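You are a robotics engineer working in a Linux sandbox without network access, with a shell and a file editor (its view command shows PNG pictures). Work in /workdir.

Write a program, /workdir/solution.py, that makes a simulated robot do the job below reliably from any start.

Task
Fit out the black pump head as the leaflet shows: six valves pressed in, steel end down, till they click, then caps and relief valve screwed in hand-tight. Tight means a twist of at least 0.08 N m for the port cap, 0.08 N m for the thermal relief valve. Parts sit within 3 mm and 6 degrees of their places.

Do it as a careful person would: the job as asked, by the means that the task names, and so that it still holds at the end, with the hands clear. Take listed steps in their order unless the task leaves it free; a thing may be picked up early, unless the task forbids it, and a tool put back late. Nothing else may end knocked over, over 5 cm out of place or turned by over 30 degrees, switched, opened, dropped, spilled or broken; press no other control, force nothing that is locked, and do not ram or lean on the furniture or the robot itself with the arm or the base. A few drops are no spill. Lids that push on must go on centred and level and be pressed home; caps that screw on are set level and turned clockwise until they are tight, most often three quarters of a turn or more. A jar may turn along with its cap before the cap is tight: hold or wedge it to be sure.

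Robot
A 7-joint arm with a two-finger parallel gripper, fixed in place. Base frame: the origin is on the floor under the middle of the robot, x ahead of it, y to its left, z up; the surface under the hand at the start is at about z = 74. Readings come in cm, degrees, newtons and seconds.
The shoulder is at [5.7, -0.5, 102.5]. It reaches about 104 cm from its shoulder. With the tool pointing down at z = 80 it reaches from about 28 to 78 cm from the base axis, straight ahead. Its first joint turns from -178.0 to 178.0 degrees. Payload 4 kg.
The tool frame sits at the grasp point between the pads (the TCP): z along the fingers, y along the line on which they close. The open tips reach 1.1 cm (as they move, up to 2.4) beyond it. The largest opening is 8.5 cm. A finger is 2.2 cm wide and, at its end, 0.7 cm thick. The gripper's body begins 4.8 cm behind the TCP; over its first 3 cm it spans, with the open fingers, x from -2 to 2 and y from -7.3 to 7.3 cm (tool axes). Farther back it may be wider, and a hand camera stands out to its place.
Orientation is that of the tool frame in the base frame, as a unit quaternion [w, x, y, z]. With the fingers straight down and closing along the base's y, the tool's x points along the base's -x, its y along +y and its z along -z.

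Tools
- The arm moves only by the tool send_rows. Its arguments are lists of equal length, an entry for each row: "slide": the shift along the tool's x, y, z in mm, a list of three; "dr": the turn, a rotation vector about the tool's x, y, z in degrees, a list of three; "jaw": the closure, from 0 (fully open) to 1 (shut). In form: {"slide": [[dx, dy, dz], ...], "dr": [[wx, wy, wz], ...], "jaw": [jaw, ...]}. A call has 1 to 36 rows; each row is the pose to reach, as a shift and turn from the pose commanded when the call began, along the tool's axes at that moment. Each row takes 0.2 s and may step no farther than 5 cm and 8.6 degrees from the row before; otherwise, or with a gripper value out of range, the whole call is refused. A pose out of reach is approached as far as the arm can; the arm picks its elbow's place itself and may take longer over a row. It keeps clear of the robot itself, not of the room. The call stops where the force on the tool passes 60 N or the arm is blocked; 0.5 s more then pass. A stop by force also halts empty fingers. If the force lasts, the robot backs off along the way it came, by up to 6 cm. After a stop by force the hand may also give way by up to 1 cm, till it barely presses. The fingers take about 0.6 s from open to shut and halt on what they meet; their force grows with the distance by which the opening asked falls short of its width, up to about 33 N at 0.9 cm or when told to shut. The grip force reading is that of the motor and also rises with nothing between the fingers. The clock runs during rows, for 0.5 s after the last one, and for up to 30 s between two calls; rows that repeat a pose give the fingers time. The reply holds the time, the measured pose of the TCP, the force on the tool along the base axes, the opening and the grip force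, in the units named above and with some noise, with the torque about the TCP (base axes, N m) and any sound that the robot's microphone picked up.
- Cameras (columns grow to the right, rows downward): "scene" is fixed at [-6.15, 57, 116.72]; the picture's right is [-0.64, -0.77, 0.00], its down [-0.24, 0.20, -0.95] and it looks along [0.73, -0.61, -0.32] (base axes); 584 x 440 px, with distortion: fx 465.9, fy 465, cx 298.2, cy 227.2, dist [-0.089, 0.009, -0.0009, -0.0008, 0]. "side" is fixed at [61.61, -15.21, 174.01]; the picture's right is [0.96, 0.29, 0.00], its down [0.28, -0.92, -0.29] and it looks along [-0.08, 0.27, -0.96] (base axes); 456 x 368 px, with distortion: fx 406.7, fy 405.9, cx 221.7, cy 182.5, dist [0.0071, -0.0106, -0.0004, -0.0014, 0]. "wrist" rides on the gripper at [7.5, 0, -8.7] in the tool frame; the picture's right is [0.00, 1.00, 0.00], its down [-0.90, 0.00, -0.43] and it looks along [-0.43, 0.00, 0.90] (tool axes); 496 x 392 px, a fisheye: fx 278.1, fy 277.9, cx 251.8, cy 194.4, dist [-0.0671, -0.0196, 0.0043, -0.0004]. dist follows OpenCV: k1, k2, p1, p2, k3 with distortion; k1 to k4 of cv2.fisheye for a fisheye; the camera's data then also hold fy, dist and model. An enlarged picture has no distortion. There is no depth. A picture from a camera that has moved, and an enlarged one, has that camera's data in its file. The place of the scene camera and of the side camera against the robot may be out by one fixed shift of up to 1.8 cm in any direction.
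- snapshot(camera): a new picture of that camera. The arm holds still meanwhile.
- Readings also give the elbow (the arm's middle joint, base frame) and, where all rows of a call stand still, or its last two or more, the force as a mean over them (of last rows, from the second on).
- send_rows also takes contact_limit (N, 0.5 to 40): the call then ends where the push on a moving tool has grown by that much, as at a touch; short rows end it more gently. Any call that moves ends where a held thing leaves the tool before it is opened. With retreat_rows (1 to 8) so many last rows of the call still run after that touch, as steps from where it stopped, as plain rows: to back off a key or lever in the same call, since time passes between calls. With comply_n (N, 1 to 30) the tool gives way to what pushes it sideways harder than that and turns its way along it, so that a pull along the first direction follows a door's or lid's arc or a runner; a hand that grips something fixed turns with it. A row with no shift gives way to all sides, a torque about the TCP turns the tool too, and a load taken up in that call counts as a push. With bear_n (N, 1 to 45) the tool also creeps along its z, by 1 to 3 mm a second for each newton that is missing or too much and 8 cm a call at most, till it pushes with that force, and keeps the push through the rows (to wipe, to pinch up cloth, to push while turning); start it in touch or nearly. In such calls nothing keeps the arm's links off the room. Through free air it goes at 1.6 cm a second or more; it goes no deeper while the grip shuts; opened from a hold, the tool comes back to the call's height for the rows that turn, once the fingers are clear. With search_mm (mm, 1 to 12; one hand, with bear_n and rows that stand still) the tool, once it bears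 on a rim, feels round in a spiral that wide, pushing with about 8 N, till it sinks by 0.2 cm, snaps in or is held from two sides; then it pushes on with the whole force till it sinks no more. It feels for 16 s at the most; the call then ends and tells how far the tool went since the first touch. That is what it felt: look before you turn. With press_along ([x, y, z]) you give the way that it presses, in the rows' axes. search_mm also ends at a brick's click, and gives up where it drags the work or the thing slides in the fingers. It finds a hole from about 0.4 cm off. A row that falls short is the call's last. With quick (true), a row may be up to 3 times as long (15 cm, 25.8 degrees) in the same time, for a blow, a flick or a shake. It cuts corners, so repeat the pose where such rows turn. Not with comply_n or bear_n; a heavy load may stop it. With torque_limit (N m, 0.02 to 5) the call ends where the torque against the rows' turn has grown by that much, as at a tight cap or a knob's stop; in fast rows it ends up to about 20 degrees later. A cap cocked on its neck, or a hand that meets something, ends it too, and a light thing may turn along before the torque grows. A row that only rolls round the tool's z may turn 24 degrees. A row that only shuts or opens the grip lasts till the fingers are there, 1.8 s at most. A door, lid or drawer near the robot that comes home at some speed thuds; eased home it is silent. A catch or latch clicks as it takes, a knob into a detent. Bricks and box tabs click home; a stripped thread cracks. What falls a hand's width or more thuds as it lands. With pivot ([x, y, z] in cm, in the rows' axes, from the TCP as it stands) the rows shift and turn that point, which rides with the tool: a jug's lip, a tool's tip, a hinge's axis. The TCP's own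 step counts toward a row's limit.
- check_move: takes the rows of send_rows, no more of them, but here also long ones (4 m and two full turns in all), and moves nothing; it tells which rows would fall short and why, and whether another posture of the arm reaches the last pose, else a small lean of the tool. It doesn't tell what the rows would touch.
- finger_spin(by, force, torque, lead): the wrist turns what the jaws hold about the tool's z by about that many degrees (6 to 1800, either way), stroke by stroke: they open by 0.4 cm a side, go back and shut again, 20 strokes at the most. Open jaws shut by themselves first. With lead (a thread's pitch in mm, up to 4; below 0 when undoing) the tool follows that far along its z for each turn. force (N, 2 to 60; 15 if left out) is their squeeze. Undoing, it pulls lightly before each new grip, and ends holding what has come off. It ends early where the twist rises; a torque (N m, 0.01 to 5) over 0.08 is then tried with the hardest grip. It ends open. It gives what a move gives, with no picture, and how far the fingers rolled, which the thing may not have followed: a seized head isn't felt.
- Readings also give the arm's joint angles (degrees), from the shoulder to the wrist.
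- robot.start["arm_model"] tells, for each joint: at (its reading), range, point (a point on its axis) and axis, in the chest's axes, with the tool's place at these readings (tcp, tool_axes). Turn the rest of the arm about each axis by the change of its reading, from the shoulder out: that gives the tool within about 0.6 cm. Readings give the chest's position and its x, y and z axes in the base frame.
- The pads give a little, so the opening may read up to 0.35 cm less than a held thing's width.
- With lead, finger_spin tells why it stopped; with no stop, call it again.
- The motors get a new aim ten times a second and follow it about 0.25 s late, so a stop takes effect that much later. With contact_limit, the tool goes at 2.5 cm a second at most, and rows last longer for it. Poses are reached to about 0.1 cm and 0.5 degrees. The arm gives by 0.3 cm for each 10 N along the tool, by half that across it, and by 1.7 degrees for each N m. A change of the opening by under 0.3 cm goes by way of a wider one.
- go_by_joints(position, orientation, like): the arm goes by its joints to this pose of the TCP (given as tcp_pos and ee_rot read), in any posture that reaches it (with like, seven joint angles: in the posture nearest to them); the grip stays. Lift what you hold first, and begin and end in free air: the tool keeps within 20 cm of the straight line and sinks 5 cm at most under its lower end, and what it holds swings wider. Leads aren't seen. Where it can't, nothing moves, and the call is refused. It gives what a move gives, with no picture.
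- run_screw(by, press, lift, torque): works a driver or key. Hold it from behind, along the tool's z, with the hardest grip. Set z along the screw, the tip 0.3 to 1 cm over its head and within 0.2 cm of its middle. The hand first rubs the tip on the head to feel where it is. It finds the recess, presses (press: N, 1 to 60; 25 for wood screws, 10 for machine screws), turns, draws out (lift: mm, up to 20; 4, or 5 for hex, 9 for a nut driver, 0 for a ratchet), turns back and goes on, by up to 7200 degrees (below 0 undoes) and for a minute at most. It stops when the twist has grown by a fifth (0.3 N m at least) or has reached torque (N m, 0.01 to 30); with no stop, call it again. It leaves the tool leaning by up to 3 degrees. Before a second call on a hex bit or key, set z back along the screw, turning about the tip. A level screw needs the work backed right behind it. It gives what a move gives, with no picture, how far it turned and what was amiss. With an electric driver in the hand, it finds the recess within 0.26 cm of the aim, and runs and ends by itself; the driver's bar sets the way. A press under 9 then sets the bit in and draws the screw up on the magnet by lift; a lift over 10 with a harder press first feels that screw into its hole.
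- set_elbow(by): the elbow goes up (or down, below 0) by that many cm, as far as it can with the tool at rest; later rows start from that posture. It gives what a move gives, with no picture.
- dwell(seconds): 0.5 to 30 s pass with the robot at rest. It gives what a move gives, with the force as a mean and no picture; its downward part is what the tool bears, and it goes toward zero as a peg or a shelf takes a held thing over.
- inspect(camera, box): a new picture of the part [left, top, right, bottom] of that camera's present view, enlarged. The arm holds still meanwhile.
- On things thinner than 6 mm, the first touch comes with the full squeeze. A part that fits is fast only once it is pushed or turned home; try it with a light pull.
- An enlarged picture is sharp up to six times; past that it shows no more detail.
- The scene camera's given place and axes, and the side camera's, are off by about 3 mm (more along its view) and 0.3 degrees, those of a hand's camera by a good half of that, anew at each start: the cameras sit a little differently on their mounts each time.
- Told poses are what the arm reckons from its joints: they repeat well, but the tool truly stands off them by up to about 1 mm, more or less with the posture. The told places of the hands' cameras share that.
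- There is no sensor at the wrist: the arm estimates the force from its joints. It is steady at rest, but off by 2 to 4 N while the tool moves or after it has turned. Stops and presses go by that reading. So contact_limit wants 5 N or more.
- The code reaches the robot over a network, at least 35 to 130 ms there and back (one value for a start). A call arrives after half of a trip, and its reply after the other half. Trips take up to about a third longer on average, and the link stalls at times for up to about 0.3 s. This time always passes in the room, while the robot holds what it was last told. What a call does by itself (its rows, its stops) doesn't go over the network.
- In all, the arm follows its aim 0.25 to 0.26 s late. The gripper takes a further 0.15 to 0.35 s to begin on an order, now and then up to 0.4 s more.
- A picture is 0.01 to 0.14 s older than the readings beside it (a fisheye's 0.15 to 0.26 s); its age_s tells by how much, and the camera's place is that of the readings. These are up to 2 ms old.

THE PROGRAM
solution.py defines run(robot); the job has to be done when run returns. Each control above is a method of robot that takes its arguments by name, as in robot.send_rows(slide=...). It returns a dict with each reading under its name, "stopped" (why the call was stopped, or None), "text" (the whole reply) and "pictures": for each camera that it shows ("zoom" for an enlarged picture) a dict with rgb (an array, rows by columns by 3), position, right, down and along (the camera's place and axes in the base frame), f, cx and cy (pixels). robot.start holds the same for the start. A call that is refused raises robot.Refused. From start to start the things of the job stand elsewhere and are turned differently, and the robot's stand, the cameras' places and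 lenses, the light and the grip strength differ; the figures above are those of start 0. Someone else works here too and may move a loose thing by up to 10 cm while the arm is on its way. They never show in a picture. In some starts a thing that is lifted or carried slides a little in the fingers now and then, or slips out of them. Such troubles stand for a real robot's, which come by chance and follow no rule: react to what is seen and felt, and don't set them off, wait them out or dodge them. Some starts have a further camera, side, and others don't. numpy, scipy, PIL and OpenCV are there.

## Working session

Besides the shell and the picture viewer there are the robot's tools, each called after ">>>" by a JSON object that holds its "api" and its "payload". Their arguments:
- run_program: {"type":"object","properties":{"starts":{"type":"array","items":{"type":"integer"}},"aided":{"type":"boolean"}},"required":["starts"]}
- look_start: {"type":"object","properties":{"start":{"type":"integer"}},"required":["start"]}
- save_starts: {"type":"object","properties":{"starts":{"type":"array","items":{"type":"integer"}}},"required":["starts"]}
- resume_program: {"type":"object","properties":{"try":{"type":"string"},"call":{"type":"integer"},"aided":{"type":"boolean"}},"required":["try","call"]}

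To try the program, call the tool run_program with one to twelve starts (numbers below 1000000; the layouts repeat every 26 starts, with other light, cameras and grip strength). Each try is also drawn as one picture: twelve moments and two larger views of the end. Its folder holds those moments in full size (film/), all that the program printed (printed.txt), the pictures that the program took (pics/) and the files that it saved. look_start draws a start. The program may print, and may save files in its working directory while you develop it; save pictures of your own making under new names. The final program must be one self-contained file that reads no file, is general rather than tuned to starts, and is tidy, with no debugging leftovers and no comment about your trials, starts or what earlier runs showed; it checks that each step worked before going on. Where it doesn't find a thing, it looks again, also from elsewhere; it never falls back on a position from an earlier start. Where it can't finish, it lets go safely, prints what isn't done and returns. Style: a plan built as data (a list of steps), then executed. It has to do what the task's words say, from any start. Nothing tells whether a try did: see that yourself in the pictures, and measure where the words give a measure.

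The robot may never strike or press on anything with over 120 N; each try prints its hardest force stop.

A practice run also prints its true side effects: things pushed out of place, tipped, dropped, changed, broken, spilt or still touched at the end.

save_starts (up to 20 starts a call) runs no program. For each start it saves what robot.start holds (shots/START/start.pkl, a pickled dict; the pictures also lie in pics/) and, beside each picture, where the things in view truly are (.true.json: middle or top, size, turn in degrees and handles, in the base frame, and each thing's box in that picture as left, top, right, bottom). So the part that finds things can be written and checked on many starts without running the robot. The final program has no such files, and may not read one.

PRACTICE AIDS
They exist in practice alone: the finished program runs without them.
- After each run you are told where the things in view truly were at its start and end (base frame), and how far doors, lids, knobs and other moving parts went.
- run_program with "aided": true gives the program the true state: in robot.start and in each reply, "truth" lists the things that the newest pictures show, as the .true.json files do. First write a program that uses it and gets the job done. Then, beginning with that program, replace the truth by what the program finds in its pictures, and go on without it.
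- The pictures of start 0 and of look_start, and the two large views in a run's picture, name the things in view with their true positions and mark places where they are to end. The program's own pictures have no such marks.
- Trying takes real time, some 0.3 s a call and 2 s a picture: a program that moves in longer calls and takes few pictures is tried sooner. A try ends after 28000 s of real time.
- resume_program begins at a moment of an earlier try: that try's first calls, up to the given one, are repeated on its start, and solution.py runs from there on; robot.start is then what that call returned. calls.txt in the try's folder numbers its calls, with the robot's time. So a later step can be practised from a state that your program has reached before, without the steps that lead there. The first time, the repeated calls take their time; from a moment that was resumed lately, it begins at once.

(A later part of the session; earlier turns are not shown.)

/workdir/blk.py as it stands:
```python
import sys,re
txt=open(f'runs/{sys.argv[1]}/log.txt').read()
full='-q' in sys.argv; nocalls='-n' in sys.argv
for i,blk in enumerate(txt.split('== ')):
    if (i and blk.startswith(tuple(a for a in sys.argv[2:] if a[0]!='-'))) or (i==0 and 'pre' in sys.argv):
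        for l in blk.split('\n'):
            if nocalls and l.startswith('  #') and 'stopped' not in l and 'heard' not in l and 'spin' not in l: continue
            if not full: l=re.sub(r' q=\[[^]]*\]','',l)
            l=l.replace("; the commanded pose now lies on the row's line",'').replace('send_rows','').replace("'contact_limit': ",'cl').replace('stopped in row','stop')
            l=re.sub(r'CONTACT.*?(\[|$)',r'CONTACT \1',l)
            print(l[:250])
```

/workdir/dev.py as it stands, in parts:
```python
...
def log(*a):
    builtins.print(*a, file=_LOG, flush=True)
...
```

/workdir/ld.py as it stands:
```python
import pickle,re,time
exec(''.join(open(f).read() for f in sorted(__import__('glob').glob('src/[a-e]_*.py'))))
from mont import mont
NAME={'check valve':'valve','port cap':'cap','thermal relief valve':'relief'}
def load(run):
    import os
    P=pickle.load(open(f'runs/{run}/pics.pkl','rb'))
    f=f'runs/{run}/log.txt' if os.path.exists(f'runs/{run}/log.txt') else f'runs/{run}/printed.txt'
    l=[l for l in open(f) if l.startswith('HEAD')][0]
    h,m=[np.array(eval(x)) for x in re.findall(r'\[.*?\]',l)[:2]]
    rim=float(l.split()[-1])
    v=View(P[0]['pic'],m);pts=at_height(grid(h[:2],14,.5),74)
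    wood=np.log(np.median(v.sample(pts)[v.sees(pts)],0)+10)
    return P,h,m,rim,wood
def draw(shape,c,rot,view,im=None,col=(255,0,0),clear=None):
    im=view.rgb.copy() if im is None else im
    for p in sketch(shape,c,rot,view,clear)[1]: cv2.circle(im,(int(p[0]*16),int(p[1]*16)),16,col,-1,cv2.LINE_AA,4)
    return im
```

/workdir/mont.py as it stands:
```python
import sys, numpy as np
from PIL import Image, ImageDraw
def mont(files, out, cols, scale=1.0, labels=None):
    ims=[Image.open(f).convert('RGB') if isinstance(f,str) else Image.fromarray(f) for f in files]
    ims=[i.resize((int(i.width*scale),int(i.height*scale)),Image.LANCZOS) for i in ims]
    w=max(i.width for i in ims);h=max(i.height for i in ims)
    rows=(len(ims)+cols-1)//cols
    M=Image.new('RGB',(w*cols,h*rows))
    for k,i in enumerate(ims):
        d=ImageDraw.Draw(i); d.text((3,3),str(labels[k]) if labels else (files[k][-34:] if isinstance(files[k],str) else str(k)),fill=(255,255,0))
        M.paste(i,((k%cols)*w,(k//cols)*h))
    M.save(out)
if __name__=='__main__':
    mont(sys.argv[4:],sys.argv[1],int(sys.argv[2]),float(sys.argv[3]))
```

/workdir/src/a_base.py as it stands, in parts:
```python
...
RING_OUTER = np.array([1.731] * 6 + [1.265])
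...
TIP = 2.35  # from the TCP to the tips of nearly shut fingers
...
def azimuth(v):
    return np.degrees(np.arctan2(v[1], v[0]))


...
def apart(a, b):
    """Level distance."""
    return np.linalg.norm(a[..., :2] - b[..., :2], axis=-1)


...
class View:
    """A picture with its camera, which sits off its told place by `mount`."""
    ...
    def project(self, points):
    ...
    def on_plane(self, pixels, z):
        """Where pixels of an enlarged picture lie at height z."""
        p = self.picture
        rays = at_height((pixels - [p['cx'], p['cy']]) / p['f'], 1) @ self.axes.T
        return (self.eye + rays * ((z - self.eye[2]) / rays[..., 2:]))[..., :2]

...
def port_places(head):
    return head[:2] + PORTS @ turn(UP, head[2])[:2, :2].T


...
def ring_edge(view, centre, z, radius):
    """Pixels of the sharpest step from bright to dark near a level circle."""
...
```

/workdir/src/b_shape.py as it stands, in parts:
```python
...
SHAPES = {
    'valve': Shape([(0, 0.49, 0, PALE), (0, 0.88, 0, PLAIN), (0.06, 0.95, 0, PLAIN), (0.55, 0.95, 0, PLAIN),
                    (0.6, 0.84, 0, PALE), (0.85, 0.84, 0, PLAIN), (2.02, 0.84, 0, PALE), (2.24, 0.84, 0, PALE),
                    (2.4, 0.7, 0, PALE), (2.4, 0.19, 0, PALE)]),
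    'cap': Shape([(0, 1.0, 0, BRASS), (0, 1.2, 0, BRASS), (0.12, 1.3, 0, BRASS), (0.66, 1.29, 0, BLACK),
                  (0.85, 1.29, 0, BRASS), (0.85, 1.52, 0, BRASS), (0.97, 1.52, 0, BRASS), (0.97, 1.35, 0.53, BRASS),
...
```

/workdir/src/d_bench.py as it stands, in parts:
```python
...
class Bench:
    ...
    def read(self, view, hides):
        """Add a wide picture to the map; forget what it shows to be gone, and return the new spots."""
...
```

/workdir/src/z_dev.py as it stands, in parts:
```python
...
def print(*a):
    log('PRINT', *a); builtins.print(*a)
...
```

```bash
cd /workdir && cat > t10.py <<'E'
import re,sys,glob,numpy as np
for f in sorted(glob.glob(f'runs/{sys.argv[1]}_start*/log.txt')):
    L=open(f).read().split('\n'); rim=float([l for l in L if l.startswith('HEAD')][0].split()[-1]); out=[];cur=None;bad=0
    for l in L:
        if l.startswith('=='): step=l[3:]
        if 'did not click' in l and sys.argv[1]=='012': break
        if l.startswith('> set_in'): cur=[]
        if cur is not None:
            m=re.match(r'< measure_grip None \[(.*?)\]\[(.*?)\]',l)
            if m: h=eval(m[1]); ax=eval(m[2])
            m=re.search(r"contact_limit': 7\}.*p=\[(.*?)\] F=\[(.*?)\]",l)
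            if m: cur.append('%.2f%s'%(rim-(eval(m[1])[2]-2.35-h[2]-{'v':1.2,'c':1.1,'r':2.15}[step[0]]),'*' if 'CONTACT' in l else ''))
            if l.startswith(('< set_in','! set_in')):
                out.append(f"{step[0]}{step[-1]}(z{h[2]:+.2f},t{np.degrees(ax[0]):+.0f}) "+'/'.join(cur)+('!' if l[0]=='!' else '')); cur=None
    print(f[5:16],' '.join(out))
E
python t10.py 012
```

```text
012_start39 v0(z+0.09,t-1) 1.22 v1(z+0.12,t+3) 1.21 v2(z+0.10,t+5) 1.05/1.00/0.98/1.17 v3(z+0.01,t-1) 1.04/1.07/1.00/1.12 v4(z+0.16,t-1) 1.08/1.09/1.04/1.30 v5(z+0.07,t-1) 1.05/1.09/1.02/1.21 c0(z-0.03,t-0) 0.41* c1(z-0.00,t+1) 0.40* c2(z-0.06,t+0) 0.40 c3(z+0.35,t+14) -0.52*/0.53* c4(z-0.04,t-0) 0.41* c5(z-0.04,t+0) 0.43* r6(z+0.21,t+6) 0.45*
012_start40 v0(z+0.05,t-1) 1.20 v1(z+0.01,t-1) 1.16
012_start41 v0(z-0.05,t-0) 1.08/1.03/1.01/1.04/1.11 v1(z+0.02,t-1) 1.16 v2(z-0.09,t-1) 1.05/1.08/1.08/1.06/1.07/0.95! v2(z+0.09,t-0) 1.24 v3(z-0.02,t-0) 0.99/1.01/1.03/1.15 v4(z-0.03,t-0) 1.13 v5(z+0.12,t+0) 1.27 c0(z+0.12,t+0) ! c0(z-0.01,t+1) 0.41 c1(z-0.04,t+1) 0.36* c2(z-0.09,t+0) 0.37* c3(z-0.10,t+1) 0.39* c4(z+0.19,t+1) 0.39* c5(z+0.01,t+0) 0.34* r6(z+0.11,t+0) 0.45
012_start42 v0(z+0.03,t-1) 1.19 v1(z+0.01,t-0) 1.03/1.16 v2(z-0.01,t-0) 1.13 v3(z+0.05,t-1) 1.22* v4(z+0.02,t-1) 1.04/1.09/1.07/1.14 v5(z-0.01,t-1) 1.09/1.05/0.91/1.12 c0(z+0.02,t+0) -0.56*/0.49* c1(z-0.11,t+0) 0.41* c2(z+0.01,t+0) 0.45 c3(z-0.06,t+1) 0.45* c4(z-0.07,t+2) 0.41* c5(z+0.25,t+9) 0.49* r6(z+0.21,t-1) 0.46*
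012_start43 v0(z+0.07,t-0) 1.26 v1(z-0.14,t-1) 1.01/1.03/1.02/1.02/1.02/1.02! v1(z+0.03,t-1) 0.98/1.19 v2(z+0.00,t-1) 1.05/1.06/1.00/1.16
012_start44 v0(z+0.00,t-1) 1.18 v1(z-0.03,t-1) 1.15
012_start45 v0(z+0.10,t-0) 1.26 v1(z+0.04,t-1) 1.09/1.15 v2(z+0.18,t+6) 1.24 v3(z+0.41,t+18) 1.36 v4(z+0.04,t-1) 1.17
012_start46 v0(z+0.11,t-0) 1.06/1.09/1.08/1.24 v1(z-0.06,t-0) 1.00/1.05/1.03/1.07/1.07/1.01! v1(z+0.10,t-0) 1.04/1.00/1.04/1.25 v2(z+0.14,t-1) 1.24 v3(z-0.04,t-1) 1.11 v4(z+0.03,t-1) 1.07/1.06/0.96/1.13 v5(z+0.20,t+10) 1.18 c0(z-0.06,t+1) 0.38* c1(z-0.05,t+1) 0.37* c2(z+0.16,t+1) 0.39 c3(z+0.07,t+0) 0.31* c4(z+0.04,t+5) 0.42* c5(z-0.07,t+0) 0.43* r6(z+0.25,t-1) 0.59*
012_start47 v0(z+0.14,t-1) 1.07/1.11 v1(z+0.03,t-1) 1.09/1.18 v2(z-0.00,t+0) 1.15 v3(z+0.02,t-1) 1.08/1.17 v4(z+0.02,t-1) 1.07/1.13 v5(z+0.03,t-1) 1.06/1.12 c0(z-0.01,t+0) -0.65*/-0.70*/-0.71*/-0.56*/0.41* c1(z+0.00,t+3) 0.39* c2(z+0.13,t-0) 0.44 c3(z+0.09,t+6) 0.40* c4(z-0.05,t+0) 0.41* c5(z+0.27,t+14) 0.42* r6(z+0.28,t-1) 0.53*
012_start48 v0(z-0.02,t-0) 1.11 v1(z+0.07,t-0) 1.06/1.23 v2(z+0.08,t-1) 1.26 v3(z-0.09,t-1) 1.07/1.04/1.01/1.03/1.04/1.06! v3(z+0.05,t-1) 1.12 v4(z+0.10,t-1) 1.24 v5(z-0.03,t-1) 1.14 c0(z+0.07,t+6) 0.43* c1(z+0.09,t+7) 0.40* c2(z+0.08,t+1) 0.41* c3(z+0.27,t+16) 0.47* c4(z-0.10,t-0) 0.42* c5(z-0.10,t-0) ! c5(z-0.15,t-0) 0.41* r6(z+0.06,t+0) 0.44*
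012_start49 v0(z+0.13,t-1) 1.07/1.26 v1(z+0.08,t-1) 1.23 v2(z-0.04,t-0) 1.12 v3(z+0.01,t-1) 1.17 v4(z+0.06,t-1) 1.07/1.10 v5(z-0.02,t-1) 1.02/1.09/0.92/1.11 c0(z+0.19,t-0) 0.39* c1(z+0.00,t+1) 0.40* c2(z+0.00,t-0) 0.43* c3(z+0.02,t+3) 0.38* c4(z-0.04,t+0) 0.28* c5(z-0.00,t-0) 0.23* r6(z+0.06,t+0) 0.47*
012_start50 v0(z+0.03,t-1) 1.08/1.09/1.06/1.12
```

```bash
cd /workdir && python blk.py 012_start41 'cap 0' -n | grep -v 'recognise None' | cut -c1-250 | head -50;  python blk.py 012_start48 'cap 5' -n | grep -v 'recognise None' | cut -c1-250 | head -44
```

```text
cap 0
> fit (cap 0)
< locate <cap [58.8, -4.98, 75.12] tilt 0 az 0 x 19> 
> take (<cap [58.8, -4.98, 75.12] tilt 0 az 0 x 19>)
< standing_grip ([58.8, -4.98, 75.12],-11.22,0) 
! take Trouble('the part is not where it was')
PRINT port cap at port 1: the part is not where it was; trying again
> clear_away ()
> survey ()
< recognise <cap [66.79, -4.14, 75.12] tilt 0 az 0 x -2> [67.32, -4.28, 75.22] T:port cap [66.9, -4.2, 75.1] tilt 0 yaw 58.0 v0.19/0.23 v0.20/0.27 c0.72/0.96 c0.32/0.89 r0.21/0.46 r0.23/0.80
< survey None None[58.5, -47.5] None[70.3, -47.1] None[72.9, -47.1] None[65.1, -46.3] None[77.1, -40.9] cap[58.0, -39.1] cap[65.5, -9.8] cap[55.5, 1.2] cap[35.2, -23.0] cap[37.7, -43.3] None[35.5, -42.9] None[22.9, -42.3] relief[57.7, -32.3] None[52.
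< locate <cap [65.55, -9.77, 75.12] tilt 0 az 0 x 7> 
> take (<cap [65.55, -9.77, 75.12] tilt 0 az 0 x 7>)
< standing_grip ([65.55, -9.77, 75.12],36.76,0) 
< recognise <cap [65.54, -9.75, 75.12] tilt 0 az 0 x 8> [65.55, -9.77, 75.12] T:port cap [65.6, -9.8, 75.1] tilt 0 yaw 128.0 c0.91/0.94 c0.37/0.88
> grip (<cap [65.54, -9.75, 75.12] tilt 0 az 0 x 8>,[65.54, -9.75, 75.12],37.82,0)
> set_in (0)
> carry ([56.23, -14.29, 79.82],-45.16,0.00,2.00)
  #245  t=305.3 p=[63.07, -11.16, 85.89] F=[-1.1, 0.3, 1.1] w=0.0 g=32.1 stop 8: the held thing left the tool;meas 
! carry Trouble('the part slipped out of the fingers')
! set_in Trouble('the part slipped out of the fingers')
PRINT port cap at port 1: the part slipped out of the fingers; trying again
> clear_away ()
> survey ()
< survey None None[58.5, -47.5] None[70.3, -47.1] None[72.9, -47.1] None[65.1, -46.3] None[77.1, -40.9] cap[58.0, -39.1] cap[55.5, 1.2] cap[35.2, -23.0] cap[37.7, -43.3] None[35.5, -42.9] None[22.9, -42.3] relief[57.7, -32.3] None[52.3, -58.1] None[5
> examine (<None [63.92, -10.08, 75.22] tilt 0 az 0 x 0>)
< recognise <cap [64.06, -11.17, 75.45] tilt 90 az -156 x 136> [63.92, -10.08, 75.22] T:port cap [64.1, -11.3, 75.3] tilt 90 yaw 115.0 v0.38/0.38 v0.12/0.78 c0.25/0.77 c0.76/0.89 c0.69/0.89 c0.66/0.89 c0.16/0.72 r0.16/0.47 r0.21/0.54 r0.21/0.54 r0.21
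< locate <cap [64.06, -11.17, 75.45] tilt 90 az -156 x 136> 
> turn_over (<cap [64.06, -11.17, 75.45] tilt 90 az -156 x 136>)
< turning_grip ([63.83, -11.28, 74.79],24.41,20,20.16) 
> grip (<cap [64.06, -11.17, 75.45] tilt 90 az -156 x 136>,[63.83, -11.28, 74.79],24.41,20)
> put_down (20.16)
< free_place ([35.72, -34.88, 74.02],-114.59) 
> carry ([35.72, -34.88, 74.02],-114.59,20.16,2.00)
< carry [35.75, -34.56, 74.9] 
  #281 {cl6} t=355.6 p=[36.01, -33.81, 77.07] F=[-0.9, 0.6, 2.3] w=3.17 g=42.6 stop 9: CONTACT 
< put_down None T:port cap [35.6, -34.9, 75.3] tilt 90 yaw -26.0
< locate <cap [35.63, -34.86, 75.5] tilt 90 az 65 x -140> 
> examine (<cap [35.63, -34.86, 75.5] tilt 90 az 65 x -140>)
< recognise <cap [35.46, -34.8, 75.46] tilt 90 az 63 x -92> [35.63, -34.86, 75.22] T:port cap [35.6, -34.9, 75.3] tilt 90 yaw -26.0 v0.35/0.37 v0.21/0.28 c0.27/0.78 c0.75/0.90 c0.66/0.89 c0.65/0.89 c0.23/0.63 r0.16/0.39 r0.15/0.53 r0.18/0.54 r0.16/0.
< locate <cap [35.46, -34.8, 75.46] tilt 90 az 63 x -92> 
> turn_over (<cap [35.46, -34.8, 75.46] tilt 90 az 63 x -92>)
< turning_grip ([35.42, -34.86, 75.07],-116.55,55,-35.39) 
> grip (<cap [35.46, -34.8, 75.46] tilt 90 az 63 x -92>,[35.42, -34.86, 75.07],-116.55,55)
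> put_down (-35.39)
< free_place ([35.72, -34.88, 74.02],-114.59) 
> carry ([35.72, -34.88, 74.02],-114.59,-35.39,2.00)
< carry [35.75, -34.57, 74.99] 
  #295 {cl6} t=387.4 p=[35.17, -35.9, 77.05] F=[-1.1, -1.0, 0.1] w=3.13 g=43.0 stop 9: CONTACT 
< put_down None T:port cap [35.7, -34.8, 75.1] tilt 0 yaw 5.0
cap 5
> fit (cap 5)
< locate <cap [77.03, -12.27, 75.14] tilt 0 az 0 x 18> 
> take (<cap [77.03, -12.27, 75.14] tilt 0 az 0 x 18>)
< standing_grip ([77.03, -12.27, 75.24],-11.94,5) 
< recognise <cap [77.0, -12.27, 75.14] tilt 0 az 0 x 18> [77.03, -12.27, 75.14] T:port cap [77.1, -12.1, 75.1] tilt 0 yaw -42.0 c0.83/0.93 c0.38/0.86
> grip (<cap [77.0, -12.27, 75.14] tilt 0 az 0 x 18>,[77.0, -12.27, 75.24],-12.00,5)
> set_in (5)
> carry ([63.54, 8.83, 79.84],-0.01,5.00,2.00)
  #334  t=915.9 p=[72.47, -5.15, 85.87] F=[1.0, 1.3, -0.3] w=0.0 g=19.2 stop 8: the held thing left the tool;meas 
! carry Trouble('the part slipped out of the fingers')
! set_in Trouble('the part slipped out of the fingers')
PRINT port cap at port 6: the part slipped out of the fingers; trying again
> clear_away ()
> survey ()
< survey None None[81.3, -6.7] None[85.9, -2.9] None[93.5, -1.1] None[89.3, 2.7] None[98.9, 2.9] None[93.9, 5.5] None[94.5, 7.5] None[96.1, 7.5] relief[51.3, 0.7] None[57.1, -24.3] None[92.9, -18.1] None[89.5, -14.5] None[84.9, -11.3] None[90.3, -6.3
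> examine (<None [76.26, -8.75, 75.24] tilt 0 az 0 x 0>)
< recognise <cap [76.87, -8.94, 75.36] tilt 91 az 102 x -115> [76.26, -8.75, 75.24] T:port cap [76.9, -8.8, 75.3] tilt 90 yaw 12.0 v0.31/0.38 v0.23/0.25 c0.24/0.71 c0.57/0.84 c0.63/0.85 c0.57/0.86 c0.22/0.65 r0.19/0.37 r0.18/0.49 r0.13/0.52 r0.17/0.4
< locate <cap [76.87, -8.94, 75.36] tilt 91 az 102 x -115> 
> turn_over (<cap [76.87, -8.94, 75.36] tilt 91 az 102 x -115>)
< turning_grip ([76.83, -8.79, 75.15],-78.42,60,-30.82) 
> grip (<cap [76.87, -8.94, 75.36] tilt 91 az 102 x -115>,[76.83, -8.79, 75.15],-78.42,60)
> put_down (-30.82)
< free_place ([64.06, -14.15, 74.04],-103.70) 
> carry ([64.06, -14.15, 74.04],-103.70,-30.82,2.00)
< carry [64.25, -13.93, 75.21] 
  #372 {cl6} t=965.1 p=[64.09, -15.16, 77.13] F=[0.1, 0.3, 0.2] w=3.13 g=24.0 stop 9: CONTACT 
< put_down None T:port cap [64.3, -14.2, 75.1] tilt 0 yaw -43.0
< locate <cap [64.18, -14.22, 75.04] tilt 0 az 104 x 77> 
> take (<cap [64.18, -14.22, 75.04] tilt 0 az 104 x 77>)
< standing_grip ([64.18, -14.22, 75.04],-12.63,0) 
< recognise <cap [64.27, -14.37, 75.14] tilt 0 az 0 x 17> [64.18, -14.22, 75.04] T:port cap [64.3, -14.2, 75.1] tilt 0 yaw -43.0 c0.87/0.96 c0.34/0.84
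> grip (<cap [64.27, -14.37, 75.14] tilt 0 az 0 x 17>,[64.27, -14.37, 75.04],-13.31,0)
> set_in (5)
> carry ([63.54, 8.83, 79.84],-0.01,0.00,2.00)
< carry [63.59, 8.97, 80.82] 
> measure_grip ()
< measure_grip None [-0.04, 0.14, -0.15][-0.0, -0.01, -1.0]T:port cap [63.7, 8.9, 83.1] tilt 0 yaw -30.0 c0.89/0.77 c0.88/0.77 c0.88/0.77
  #384 {cl7} t=985.3 p=[63.57, 8.95, 82.73] F=[-0.4, -0.3, 1.0] w=2.66 g=23.9 stop 9: CONTACT 
< set_in None T:check valve [63.6, 9.0, 79.5] tilt 0 yaw 76.0
> screw (cap 5)
  #388 finger_spin{'by': 1080, 'force': 20, 'torque': 0.2, 'lead': 1.5} t=1052.3 p=[63.64, 8.95, 83.05] F=[3.8, -3.4, -2.7] w=4.1 g=0.1  ['fingers rolled: 900.0', 'strokes: 6']
  #389 finger_spin{'by': 1080, 'force': 20, 'torque': 0.2, 'lead': 1.5} t=1087.1 p=[63.56, 8.93, 83.01] F=[-1.4, -0.4, 0.5] w=4.1 g=0.0 the twist at the wrist rose to the torque asked for ['fingers rolled: 180.0', 'strokes: 4']
> feel ([63.54, 8.83, 79.84],81.34,6)
```

```bash
cd /workdir && cat > t11.py <<'E'
exec(open('ld.py').read())
import sys
for s in map(int,sys.argv[2:]):
    run=f'{sys.argv[1]}_start{s}'
    P,h,m,rim,wood=load(run)
    L=open(f'runs/{run}/log.txt').read().split('\n')
    G=[l for l in L if l.startswith('< measure_grip')]
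    Q=[p for p in P if p['tag'].endswith('measure_grip')]
    ports=port_places(h)
    # true head from seated valves
    pts=[]
    for p in P:
        for t in p['truth'] or []:
            if t['name']=='check valve' and abs(t['centre'][2]-79.5)<.05: pts.append(tuple(t['centre'][:2]))
    pts=np.array(list(set(pts))); d=np.array([q-ports[np.argmin(apart(ports,q))] for q in pts]).mean(0)
    rows={'v':[],'c':[],'r':[]}
    for p,l in zip(Q,G):
        kind,port=p['tag'].split('/')[0].split(); port=int(port)
        c=np.array(eval(re.match(r'< measure_grip None (\[.*?\])',l)[1]))
        R=Rotation.from_quat(np.roll(p['rot'],-1)).as_matrix(); at=np.array(p['tcp'])+TIP*R[:,2]
        est=at+R@c
        T=[t for t in p['truth'] if NAME.get(t['name'])==kind]; tc=np.array(min(T,key=lambda t:np.linalg.norm(t['centre']-est))['centre'])
        v=View(p['pic'],m)
        px=ring_edge(v,ports[port],rim,RING_OUTER[port]); w=v.on_plane(px,rim)
        a=(w-ports[port])@R[:2,0]
        w=w[a>0.3]
        f=least_squares(lambda x:(apart(w,ports[port]+x)-RING_OUTER[port])/0.015,[0,0],loss='cauchy')
        B=R[:2,:2]
        rows[kind[0]].append(np.r_[(tc-est)[:2]@B,(tc-est)[2],d@B,f.x@B,np.mean(np.abs(f.fun)<2)])
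    print(s,'yaw %.0f'%azimuth(R[:,0]),'mount',np.round(m[:3],2),'rim %.2f'%rim)
    for k,r in rows.items():
        if r: r=np.array(r); mm=r.mean(0); print('   ',k,len(r),'part true-est',np.round(mm[:3],2),'port true-est',np.round(mm[3:5],2),'ring seen-est',np.round(mm[5:7],2),'sd',np.round(r[:,5:7].std(0),2),'inl %.2f'%mm[7],'| aim err',np.round(mm[:2]-mm[3:5],2),'with ring',np.round(mm[:2]-mm[3:5]+mm[5:7],2))
E
python t11.py 012 39 41 42 43 45 46 47 48 49
```

```text
39 yaw 0 mount [ 0.13  0.1  -0.04] rim 79.86
    v 18 part true-est [ 0.16 -0.15 -0.05] port true-est [ 0.13 -0.12] ring seen-est [-0.05  0.01] sd [0.01 0.01] inl 1.00 | aim err [ 0.04 -0.03] with ring [-0.01 -0.02]
    c 7 part true-est [ 0.16 -0.15 -0.04] port true-est [ 0.13 -0.12] ring seen-est [-0.03  0.01] sd [0.02 0.01] inl 1.00 | aim err [ 0.04 -0.03] with ring [ 0.   -0.02]
    r 1 part true-est [ 0.11 -0.17 -0.09] port true-est [ 0.13 -0.12] ring seen-est [-0.    0.03] sd [0. 0.] inl 1.00 | aim err [-0.02 -0.05] with ring [-0.02 -0.02]
41 yaw -45 mount [-0.03 -0.02 -0.04] rim 79.82
    v 19 part true-est [ 0.15  0.03 -0.04] port true-est [0.14 0.03] ring seen-est [-0.04 -0.01] sd [0.02 0.02] inl 1.00 | aim err [ 0.01 -0.  ] with ring [-0.03 -0.01]
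    c 6 part true-est [ 0.14  0.05 -0.02] port true-est [0.14 0.03] ring seen-est [-0.03 -0.05] sd [0.01 0.02] inl 1.00 | aim err [0.   0.02] with ring [-0.03 -0.02]
    r 1 part true-est [0.09 0.02 0.01] port true-est [0.14 0.03] ring seen-est [-0.05  0.01] sd [0. 0.] inl 1.00 | aim err [-0.06 -0.01] with ring [-0.1   0.01]
42 yaw 45 mount [-0.17 -0.06 -0.24] rim 79.85
    v 13 part true-est [ 0.05  0.06 -0.02] port true-est [0.04 0.05] ring seen-est [-0.01  0.02] sd [0.03 0.01] inl 1.00 | aim err [0.01 0.01] with ring [-0.01  0.03]
    c 7 part true-est [0.06 0.06 0.01] port true-est [0.04 0.05] ring seen-est [0.   0.02] sd [0.03 0.02] inl 1.00 | aim err [0.02 0.01] with ring [0.02 0.03]
    r 1 part true-est [ 0.01  0.14 -0.01] port true-est [0.04 0.05] ring seen-est [0. 0.] sd [0. 0.] inl 1.00 | aim err [-0.03  0.09] with ring [-0.03  0.1 ]
43 yaw -45 mount [-0.04  0.17  0.04] rim 79.84
    v 73 part true-est [-0.06  0.02 -0.06] port true-est [-0.07  0.1 ] ring seen-est [-0.04  0.08] sd [0.02 0.02] inl 1.00 | aim err [ 0.   -0.08] with ring [-0.04 -0.01]
45 yaw 0 mount [ 0.11  0.14 -0.09] rim 79.80
    v 48 part true-est [ 0.04 -0.22  0.05] port true-est [ 0.02 -0.22] ring seen-est [-0.04  0.  ] sd [0.02 0.02] inl 1.00 | aim err [0.03 0.  ] with ring [-0.01  0.01]
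46 yaw -45 mount [0.1  0.23 0.36] rim 79.84
    v 21 part true-est [ 0.15  0.09 -0.03] port true-est [0.14 0.1 ] ring seen-est [-0.04 -0.01] sd [0.03 0.02] inl 1.00 | aim err [ 0.02 -0.  ] with ring [-0.02 -0.01]
    c 6 part true-est [ 0.17  0.09 -0.02] port true-est [0.14 0.1 ] ring seen-est [-0.03 -0.01] sd [0.01 0.02] inl 1.00 | aim err [ 0.03 -0.01] with ring [-0.   -0.02]
    r 1 part true-est [0.12 0.12 0.02] port true-est [0.14 0.1 ] ring seen-est [-0.05 -0.03] sd [0. 0.] inl 1.00 | aim err [-0.01  0.02] with ring [-0.06 -0.01]
47 yaw -0 mount [-0.04  0.03  0.33] rim 79.79
    v 11 part true-est [-0.08  0.06  0.04] port true-est [-0.13  0.06] ring seen-est [-0.03  0.01] sd [0.02 0.02] inl 1.00 | aim err [ 0.04 -0.  ] with ring [0.01 0.  ]
    c 10 part true-est [-0.09  0.04  0.03] port true-est [-0.13  0.06] ring seen-est [-0.04  0.01] sd [0.01 0.01] inl 1.00 | aim err [ 0.04 -0.02] with ring [ 0.   -0.01]
    r 1 part true-est [-0.05  0.03  0.05] port true-est [-0.13  0.06] ring seen-est [-0.04 -0.  ] sd [0. 0.] inl 1.00 | aim err [ 0.07 -0.02] with ring [ 0.03 -0.03]
48 yaw 0 mount [ 0.03  0.03 -0.07] rim 79.84
    v 13 part true-est [ 0.05 -0.17 -0.03] port true-est [ 0.04 -0.15] ring seen-est [-0.03  0.01] sd [0.01 0.01] inl 1.00 | aim err [ 0.01 -0.02] with ring [-0.01 -0.01]
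    c 6 part true-est [ 0.04 -0.14 -0.04] port true-est [ 0.04 -0.15] ring seen-est [-0.02  0.02] sd [0.01 0.02] inl 1.00 | aim err [-0.  0.] with ring [-0.02  0.03]
    r 1 part true-est [-0.01 -0.15 -0.02] port true-est [ 0.04 -0.15] ring seen-est [-0.02  0.02] sd [0. 0.] inl 1.00 | aim err [-0.05 -0.  ] with ring [-0.07  0.01]
49 yaw -45 mount [-0.04 -0.12 -0.06] rim 79.82
    v 11 part true-est [-0.1   0.15  0.01] port true-est [-0.13  0.19] ring seen-est [-0.05  0.02] sd [0.01 0.02] inl 1.00 | aim err [ 0.04 -0.04] with ring [-0.01 -0.03]
    c 6 part true-est [-0.08  0.15 -0.02] port true-est [-0.13  0.19] ring seen-est [-0.05  0.01] sd [0.01 0.01] inl 1.00 | aim err [ 0.05 -0.04] with ring [-0.   -0.03]
    r 1 part true-est [-0.05  0.17 -0.01] port true-est [-0.13  0.19] ring seen-est [-0.08  0.01] sd [0. 0.] inl 1.00 | aim err [ 0.08 -0.02] with ring [ 0.   -0.01]
```

```bash
cd /workdir && cat > t12.py <<'E'
exec(open('ld.py').read())
import sys
R_=[]
for s in range(39,51):
    run=f'012_start{s}'
    P,h,m,rim,wood=load(run); ports=port_places(h)
    C={c['n']:c for c in pickle.load(open(f'runs/{run}/calls.pkl','rb'))}
    Q=iter([p for p in P if p['tag'].endswith('measure_grip')])
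    for l in open(f'runs/{run}/log.txt'):
        if 'did not click' in l: break
        if l.startswith('< measure_grip'):
            p=next(Q); kind,port=p['tag'].split('/')[0].split(); port=int(port)
            c,ax=[np.array(eval(x)) for x in re.findall(r'\[.*?\]',l)[:2]]
            R=Rotation.from_quat(np.roll(p['rot'],-1)).as_matrix()
            v=View(p['pic'],m); w=v.on_plane(ring_edge(v,ports[port],rim,RING_OUTER[port]),rim); w=w[(w-ports[port])@R[:2,0]>0.3]
            ring=ports[port]+least_squares(lambda x:(apart(w,ports[port]+x)-RING_OUTER[port])/0.015,[0,0],loss='cauchy').x
            foot=c-ax*SHAPES[kind].height/2
        if "contact_limit': 7" in l:
            n=int(re.search(r'#(\d+)',l)[1]); o=[]
            for k in (n-1,n):
                R=Rotation.from_quat(np.roll(C[k]['ee_rot'],-1)).as_matrix(); f=np.array(C[k]['tcp_pos'])+TIP*R[:,2]+R@foot
                o+=list(f[:2]-ring)
            tipz=C[n]['tcp_pos'][2]-TIP-rim
            R_.append((kind[0],s,*o,rim-f[2],tipz,C[n]['force'][2]))
for k in 'vc':
    A=np.array([r[1:] for r in R_ if r[0]==k]); e=np.hypot(A[:,3],A[:,4]); A=A[np.argsort(e)]; e=np.sort(e)
    print(k,'drift in descent',np.round((A[:,3:5]-A[:,1:3]).mean(0),3),np.round((A[:,3:5]-A[:,1:3]).std(0),3),'before',np.round(A[:,1:3].mean(0),3),np.round(A[:,1:3].std(0),3))
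    print(' '.join('%.2f:%.2f/%.2f'%(x,a[5],a[6]) for x,a in zip(e,A)))
E
python t12.py
```

```text
v drift in descent [0.017 0.006] [0.039 0.031] before [ 0.028 -0.013] [0.069 0.054]
0.00:1.27/0.05 0.00:1.23/0.04 0.01:1.24/0.10 0.01:1.08/0.05 0.01:1.18/0.05 0.01:1.17/0.07 0.01:1.07/0.03 0.01:1.07/0.05 0.02:1.16/0.04 0.02:1.05/0.09 0.02:1.26/0.02 0.02:1.26/0.25 0.02:1.15/0.05 0.02:1.18/0.02 0.02:1.23/0.05 0.02:1.26/0.04 0.02:1.16/0.05 0.03:1.15/0.02 0.03:1.21/0.06 0.03:1.22/0.07 0.03:1.17/0.13 0.03:1.20/0.05 0.03:1.19/0.04 0.03:1.06/0.14 0.03:1.09/0.12 0.03:1.11/0.05 0.03:1.09/0.19 0.03:1.25/0.05 0.03:1.13/0.09 0.04:1.13/0.10 0.04:1.21/0.11 0.04:1.24/0.06 0.04:1.08/0.03 0.04:1.12/0.09 0.04:1.03/0.06 0.04:1.24/0.07 0.04:1.30/0.06 0.04:1.13/0.04 0.04:1.06/0.07 0.04:1.10/0.16 0.04:1.15/0.22 0.04:1.14/0.03 0.04:1.02/0.04 0.04:1.09/0.06 0.04:1.17/0.04 0.05:1.19/0.04 0.05:1.22/0.14 0.05:1.07/0.12 0.05:1.11/0.04 0.05:1.08/0.14 0.05:1.15/0.09 0.05:1.13/0.06 0.06:1.07/0.06 0.06:1.01/0.05 0.06:1.09/0.18 0.06:1.08/0.04 0.06:1.12/0.11 0.06:1.26/0.07 0.06:1.07/0.16 0.06:1.05/0.06 0.06:1.22/0.03 0.06:1.11/0.07 0.06:1.12/0.11 0.06:1.09/0.16 0.06:1.16/0.06 0.06:1.11/0.23 0.07:1.06/0.20 0.07:1.03/0.09 0.07:1.08/0.13 0.07:1.03/0.05 0.07:1.09/0.10 0.07:1.26/0.01 0.07:1.08/0.24 0.07:1.04/0.05 0.07:1.11/0.07 0.07:1.16/0.05 0.07:1.14/0.08 0.07:1.05/0.13 0.07:1.24/0.05 0.07:1.17/0.05 0.07:1.07/0.16 0.08:1.04/0.12 0.08:1.04/0.09 0.08:1.12/0.04 0.08:1.02/0.05 0.08:1.12/0.07 0.09:1.06/0.22 0.09:1.04/0.25 0.09:1.12/0.13 0.09:0.98/0.24 0.09:1.15/0.03 0.09:1.05/0.21 0.09:1.07/0.20 0.09:1.09/0.25 0.09:1.06/0.15 0.09:1.03/0.15 0.09:1.07/0.29 0.09:1.09/0.15 0.09:1.07/0.07 0.09:1.04/0.15 0.09:1.06/0.05 0.09:1.07/0.09 0.10:1.02/0.06 0.10:1.00/0.12 0.10:1.04/0.26 0.10:1.04/0.23 0.10:1.02/0.06 0.11:1.01/0.15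 0.11:1.07/0.18 0.11:1.02/0.15 0.12:1.05/0.13 0.12:1.03/0.10 0.12:1.06/0.15 0.12:1.09/0.09 0.12:1.00/0.21 0.12:1.00/0.30 0.13:1.00/0.27 0.13:1.03/0.14 0.13:1.04/0.07 0.13:0.99/0.16 0.13:1.06/0.20 0.13:1.01/0.16 0.14:1.08/0.26 0.14:1.02/0.25 0.15:1.01/0.13 0.15:0.95/0.16 0.15:0.98/0.31 0.15:1.00/0.21 0.18:1.04/0.32 0.18:1.01/0.09 0.22:0.91/0.26 0.23:0.96/0.23 0.27:0.92/0.25
c drift in descent [-0.012  0.   ] [0.043 0.059] before [0.026 0.001] [0.048 0.057]
0.01:0.38/0.66 0.01:0.41/0.54 0.01:0.37/0.79 0.01:0.45/0.92 0.01:0.38/0.74 0.01:0.39/0.90 0.02:0.41/0.66 0.02:0.37/0.68 0.02:0.43/0.63 0.02:0.40/0.64 0.02:0.43/0.60 0.02:0.41/0.65 0.02:0.38/0.90 0.02:0.41/0.58 0.02:0.39/0.90 0.02:0.39/0.61 0.02:0.46/0.86 0.02:0.44/0.79 0.02:0.36/0.70 0.02:0.41/0.74 0.02:0.41/0.68 0.02:0.43/0.67 0.02:0.41/0.64 0.02:-0.56/1.68 0.02:0.39/0.71 0.03:0.40/0.70 0.03:0.40/0.70 0.03:0.28/0.78 0.03:0.41/0.62 0.03:0.38/0.79 0.03:0.45/0.59 0.04:0.37/0.64 0.04:0.42/0.72 0.04:0.38/0.95 0.04:0.41/0.77 0.04:0.41/0.68 0.04:0.39/0.87 0.05:0.49/0.63 0.05:0.31/0.86 0.06:-0.56/1.68 0.06:0.42/0.58 0.07:0.23/0.87 0.07:-0.60/1.91 0.07:0.34/0.77 0.07:-0.70/1.78 0.08:-0.65/1.74 0.14:-0.71/1.80 0.15:0.45/0.66
```

```bash
cd /workdir && cat > t13.py <<'E'
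import re,sys,glob,numpy as np
from collections import defaultdict
D=defaultdict(list)
N={'check valve':'v','port cap':'c','thermal rel':'r'}
for f in sorted(sum([glob.glob(f'runs/{r}_start*/log.txt') for r in sys.argv[1:]],[])):
    ctx=''
    for l in open(f):
        if l.startswith(('> survey','> examine','> take')): ctx=l.split()[1]
        m=re.match(r'< recognise (None|<.*?>) (\[.*?\]) T:(.*?) (\[.*?\]) tilt (\S+) yaw \S+ (.*)',l)
        if not m: continue
        sc=[(x[0],*map(float,x[1:].split('/'))) for x in m[6].split()]
        spot=eval(m[2]); t=eval(m[4]); near=np.hypot(spot[0]-t[0],spot[1]-t[1])<2.5
        name=m[3] if near else 'nothing'
        for k in 'vcr':
            s=[x for x in sc if x[0]==k]
            if s:
                b=max(s,key=lambda x:x[1]+.5*x[2]); D[(ctx,k,name+('' if not near or float(m[5])<5 else ' fallen'))].append((b[1],b[2],f[5:16]))
for (ctx,k,name),v in sorted(D.items()):
    true=N.get(name.replace(' fallen',''))==k
    v=sorted(v,key=lambda x:(x[0]+.5*x[1])*(1 if true else -1))
    if true or v[0][0]+.5*v[0][1]>0.68: print(ctx,k,name,'TRUE' if true else 'false',len(v),' '.join('%.2f/%.2f(%s)'%(a,b,c[9:]) for a,b,c in v[:6]))
E
python t13.py 012; grep -h 'recognise <' runs/012_*/log.txt | grep 'T:oil' | cut -c1-150 | head -12
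```

```text
examine c port cap fallen TRUE 3 0.63/0.85(48) 0.75/0.90(41) 0.76/0.89(41)
examine r oil seal false 12 0.65/0.07(45) 0.63/0.06(45) 0.60/0.06(45) 0.54/0.07(45) 0.51/0.10(40) 0.49/0.14(50)
examine r thermal rel TRUE 2 0.54/0.83(43) 0.58/0.83(43)
examine v ceramic plu false 11 0.45/0.72(45) 0.46/0.66(45) 0.40/0.72(50) 0.39/0.70(40) 0.38/0.69(45) 0.38/0.68(43)
examine v nothing false 49 0.25/0.88(45) 0.24/0.90(45) 0.25/0.88(50) 0.22/0.84(45) 0.20/0.87(40) 0.20/0.86(50)
examine v oil seal false 12 0.71/0.73(45) 0.71/0.72(45) 0.69/0.72(45) 0.68/0.64(40) 0.65/0.69(45) 0.67/0.59(50)
survey c port cap TRUE 88 0.23/0.57(46) 0.25/0.60(41) 0.70/0.33(43) 0.69/0.37(42) 0.71/0.33(43) 0.65/0.45(49)
survey c port cap fallen TRUE 3 0.24/0.67(41) 0.20/0.76(48) 0.26/0.66(41)
survey r port cap false 88 0.31/0.83(41) 0.30/0.81(47) 0.29/0.79(42) 0.33/0.70(40) 0.30/0.75(40) 0.32/0.71(44)
survey r thermal rel TRUE 14 0.20/0.57(43) 0.21/0.58(43) 0.75/0.49(48) 0.71/0.61(39) 0.83/0.46(40) 0.70/0.80(41)
survey v ceramic plu false 18 0.38/0.70(47) 0.37/0.70(43) 0.35/0.68(40) 0.34/0.70(45) 0.34/0.68(42) 0.32/0.64(50)
survey v check valve TRUE 80 0.64/0.63(46) 0.66/0.62(40) 0.67/0.62(44) 0.70/0.58(44) 0.64/0.71(46) 0.66/0.68(39)
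survey v nothing false 614 0.51/0.65(41) 0.50/0.64(39) 0.49/0.66(45) 0.51/0.61(49) 0.50/0.62(43) 0.49/0.63(42)
survey v oil seal false 12 0.49/0.74(45) 0.51/0.68(42) 0.51/0.66(48) 0.48/0.71(39) 0.48/0.70(41) 0.48/0.69(43)
take c port cap TRUE 44 0.83/0.80(39) 0.85/0.86(48) 0.84/0.91(42) 0.83/0.93(48) 0.85/0.90(49) 0.84/0.93(39)
take r thermal rel TRUE 7 0.89/0.85(39) 0.88/0.87(48) 0.89/0.88(41) 0.88/0.90(46) 0.89/0.91(42) 0.90/0.89(47)
take v check valve TRUE 108 0.84/0.56(43) 0.81/0.62(49) 0.85/0.56(43) 0.82/0.62(44) 0.83/0.62(44) 0.87/0.55(43)
< recognise <valve [57.42, -52.94, 74.95] tilt 173 az 158 x 178> [57.3, -52.41, 75.25] T:oil seal [57.5, -52.9, 74.4] tilt 0 yaw 138.0 v0.33/0.54 v0.6
< recognise <valve [57.6, -47.09, 74.57] tilt 176 az 167 x 179> [57.52, -46.79, 75.24] T:oil seal [57.5, -47.1, 74.4] tilt 0 yaw 95.0 v0.31/0.48 v0.55
< recognise <valve [77.46, 4.04, 75.02] tilt 12 az -26 x -2> [77.01, 4.15, 75.34] T:oil seal [77.5, 3.8, 74.4] tilt 0 yaw 140.0 v0.32/0.47 v0.58/0.43 
< recognise <valve [81.17, 0.1, 74.97] tilt 174 az 79 x -179> [81.28, 0.46, 75.2] T:oil seal [81.0, 0.3, 74.4] tilt 0 yaw 140.0 v0.32/0.53 v0.65/0.69 
< recognise <valve [85.15, -4.0, 75.16] tilt 177 az -165 x 180> [84.68, -4.14, 75.2] T:oil seal [85.1, -3.8, 74.4] tilt 0 yaw -177.0 v0.29/0.54 v0.71/
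< recognise <valve [85.11, -3.93, 75.24] tilt 175 az 169 x 180> [85.68, -3.54, 75.2] T:oil seal [85.1, -3.8, 74.4] tilt 0 yaw -177.0 v0.31/0.54 v0.69/
< recognise <valve [85.14, -4.0, 75.31] tilt 176 az -159 x 180> [84.68, -3.94, 75.2] T:oil seal [85.1, -3.8, 74.4] tilt 0 yaw -177.0 v0.31/0.58 v0.71/
< recognise <valve [73.95, 14.47, 74.67] tilt 163 az -155 x 179> [74.72, 14.52, 75.25] T:oil seal [74.0, 14.4, 74.4] tilt 0 yaw 140.0 v0.31/0.49 v0.59
< recognise <valve [78.19, 10.44, 74.97] tilt 172 az -160 x 179> [77.92, 10.72, 75.25] T:oil seal [78.1, 10.3, 74.4] tilt 0 yaw -177.0 v0.33/0.52 v0.6
```

```bash
cd /workdir && cat > t14.py <<'E'
exec(open('ld.py').read())
P,h,m,rim,wood=load('012_start45')
seen={}
for p in P:
    for t in p['truth'] or []: seen.setdefault(t['name'],t)
for t in seen.values(): print(t['name'],t['size'])
Q=[]
for p in P:
    if p['pic'].get('model')=='fisheye' or not p['tag'].endswith('examine'): continue
    v=View(p['pic'],m)
    for t in p['truth']:
        if t['name']=='oil seal' and np.linalg.norm(v.project(np.array(t['centre']))-np.array(v.rgb.shape[1::-1])/2)<90: Q.append((p,t))
print([(p['n'],t['tilt']) for p,t in Q])
ims=[]
for p,t in Q[::2][:8]:
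    v=View(p['pic'],m); c=v.project(np.array(t['centre'])).astype(int); ims.append(cv2.resize(v.rgb[c[1]-90:c[1]+90,c[0]-90:c[0]+90],None,fx=2,fy=2,interpolation=cv2.INTER_CUBIC))
mont(ims,'v/a.png',4)
E
python t14.py
```

```text
check valve [1.9, 1.9, 2.4]
port cap [2.7, 3.1, 2.2]
thermal relief valve [2.5, 2.2, 4.3]
oil seal [2.4, 2.4, 0.9]
ceramic plunger [1.6, 1.6, 3.0]
plunger nut [1.3, 1.5, 1.2]
valve leaflet [42.0, 19.3, 26.5]Traceback (most recent call last):
  File "/workdir/t14.py", line 6, in <module>
    for t in seen.values(): print(t['name'],t['size'])
                                            ~^^^^^^^^
KeyError: 'size'
```

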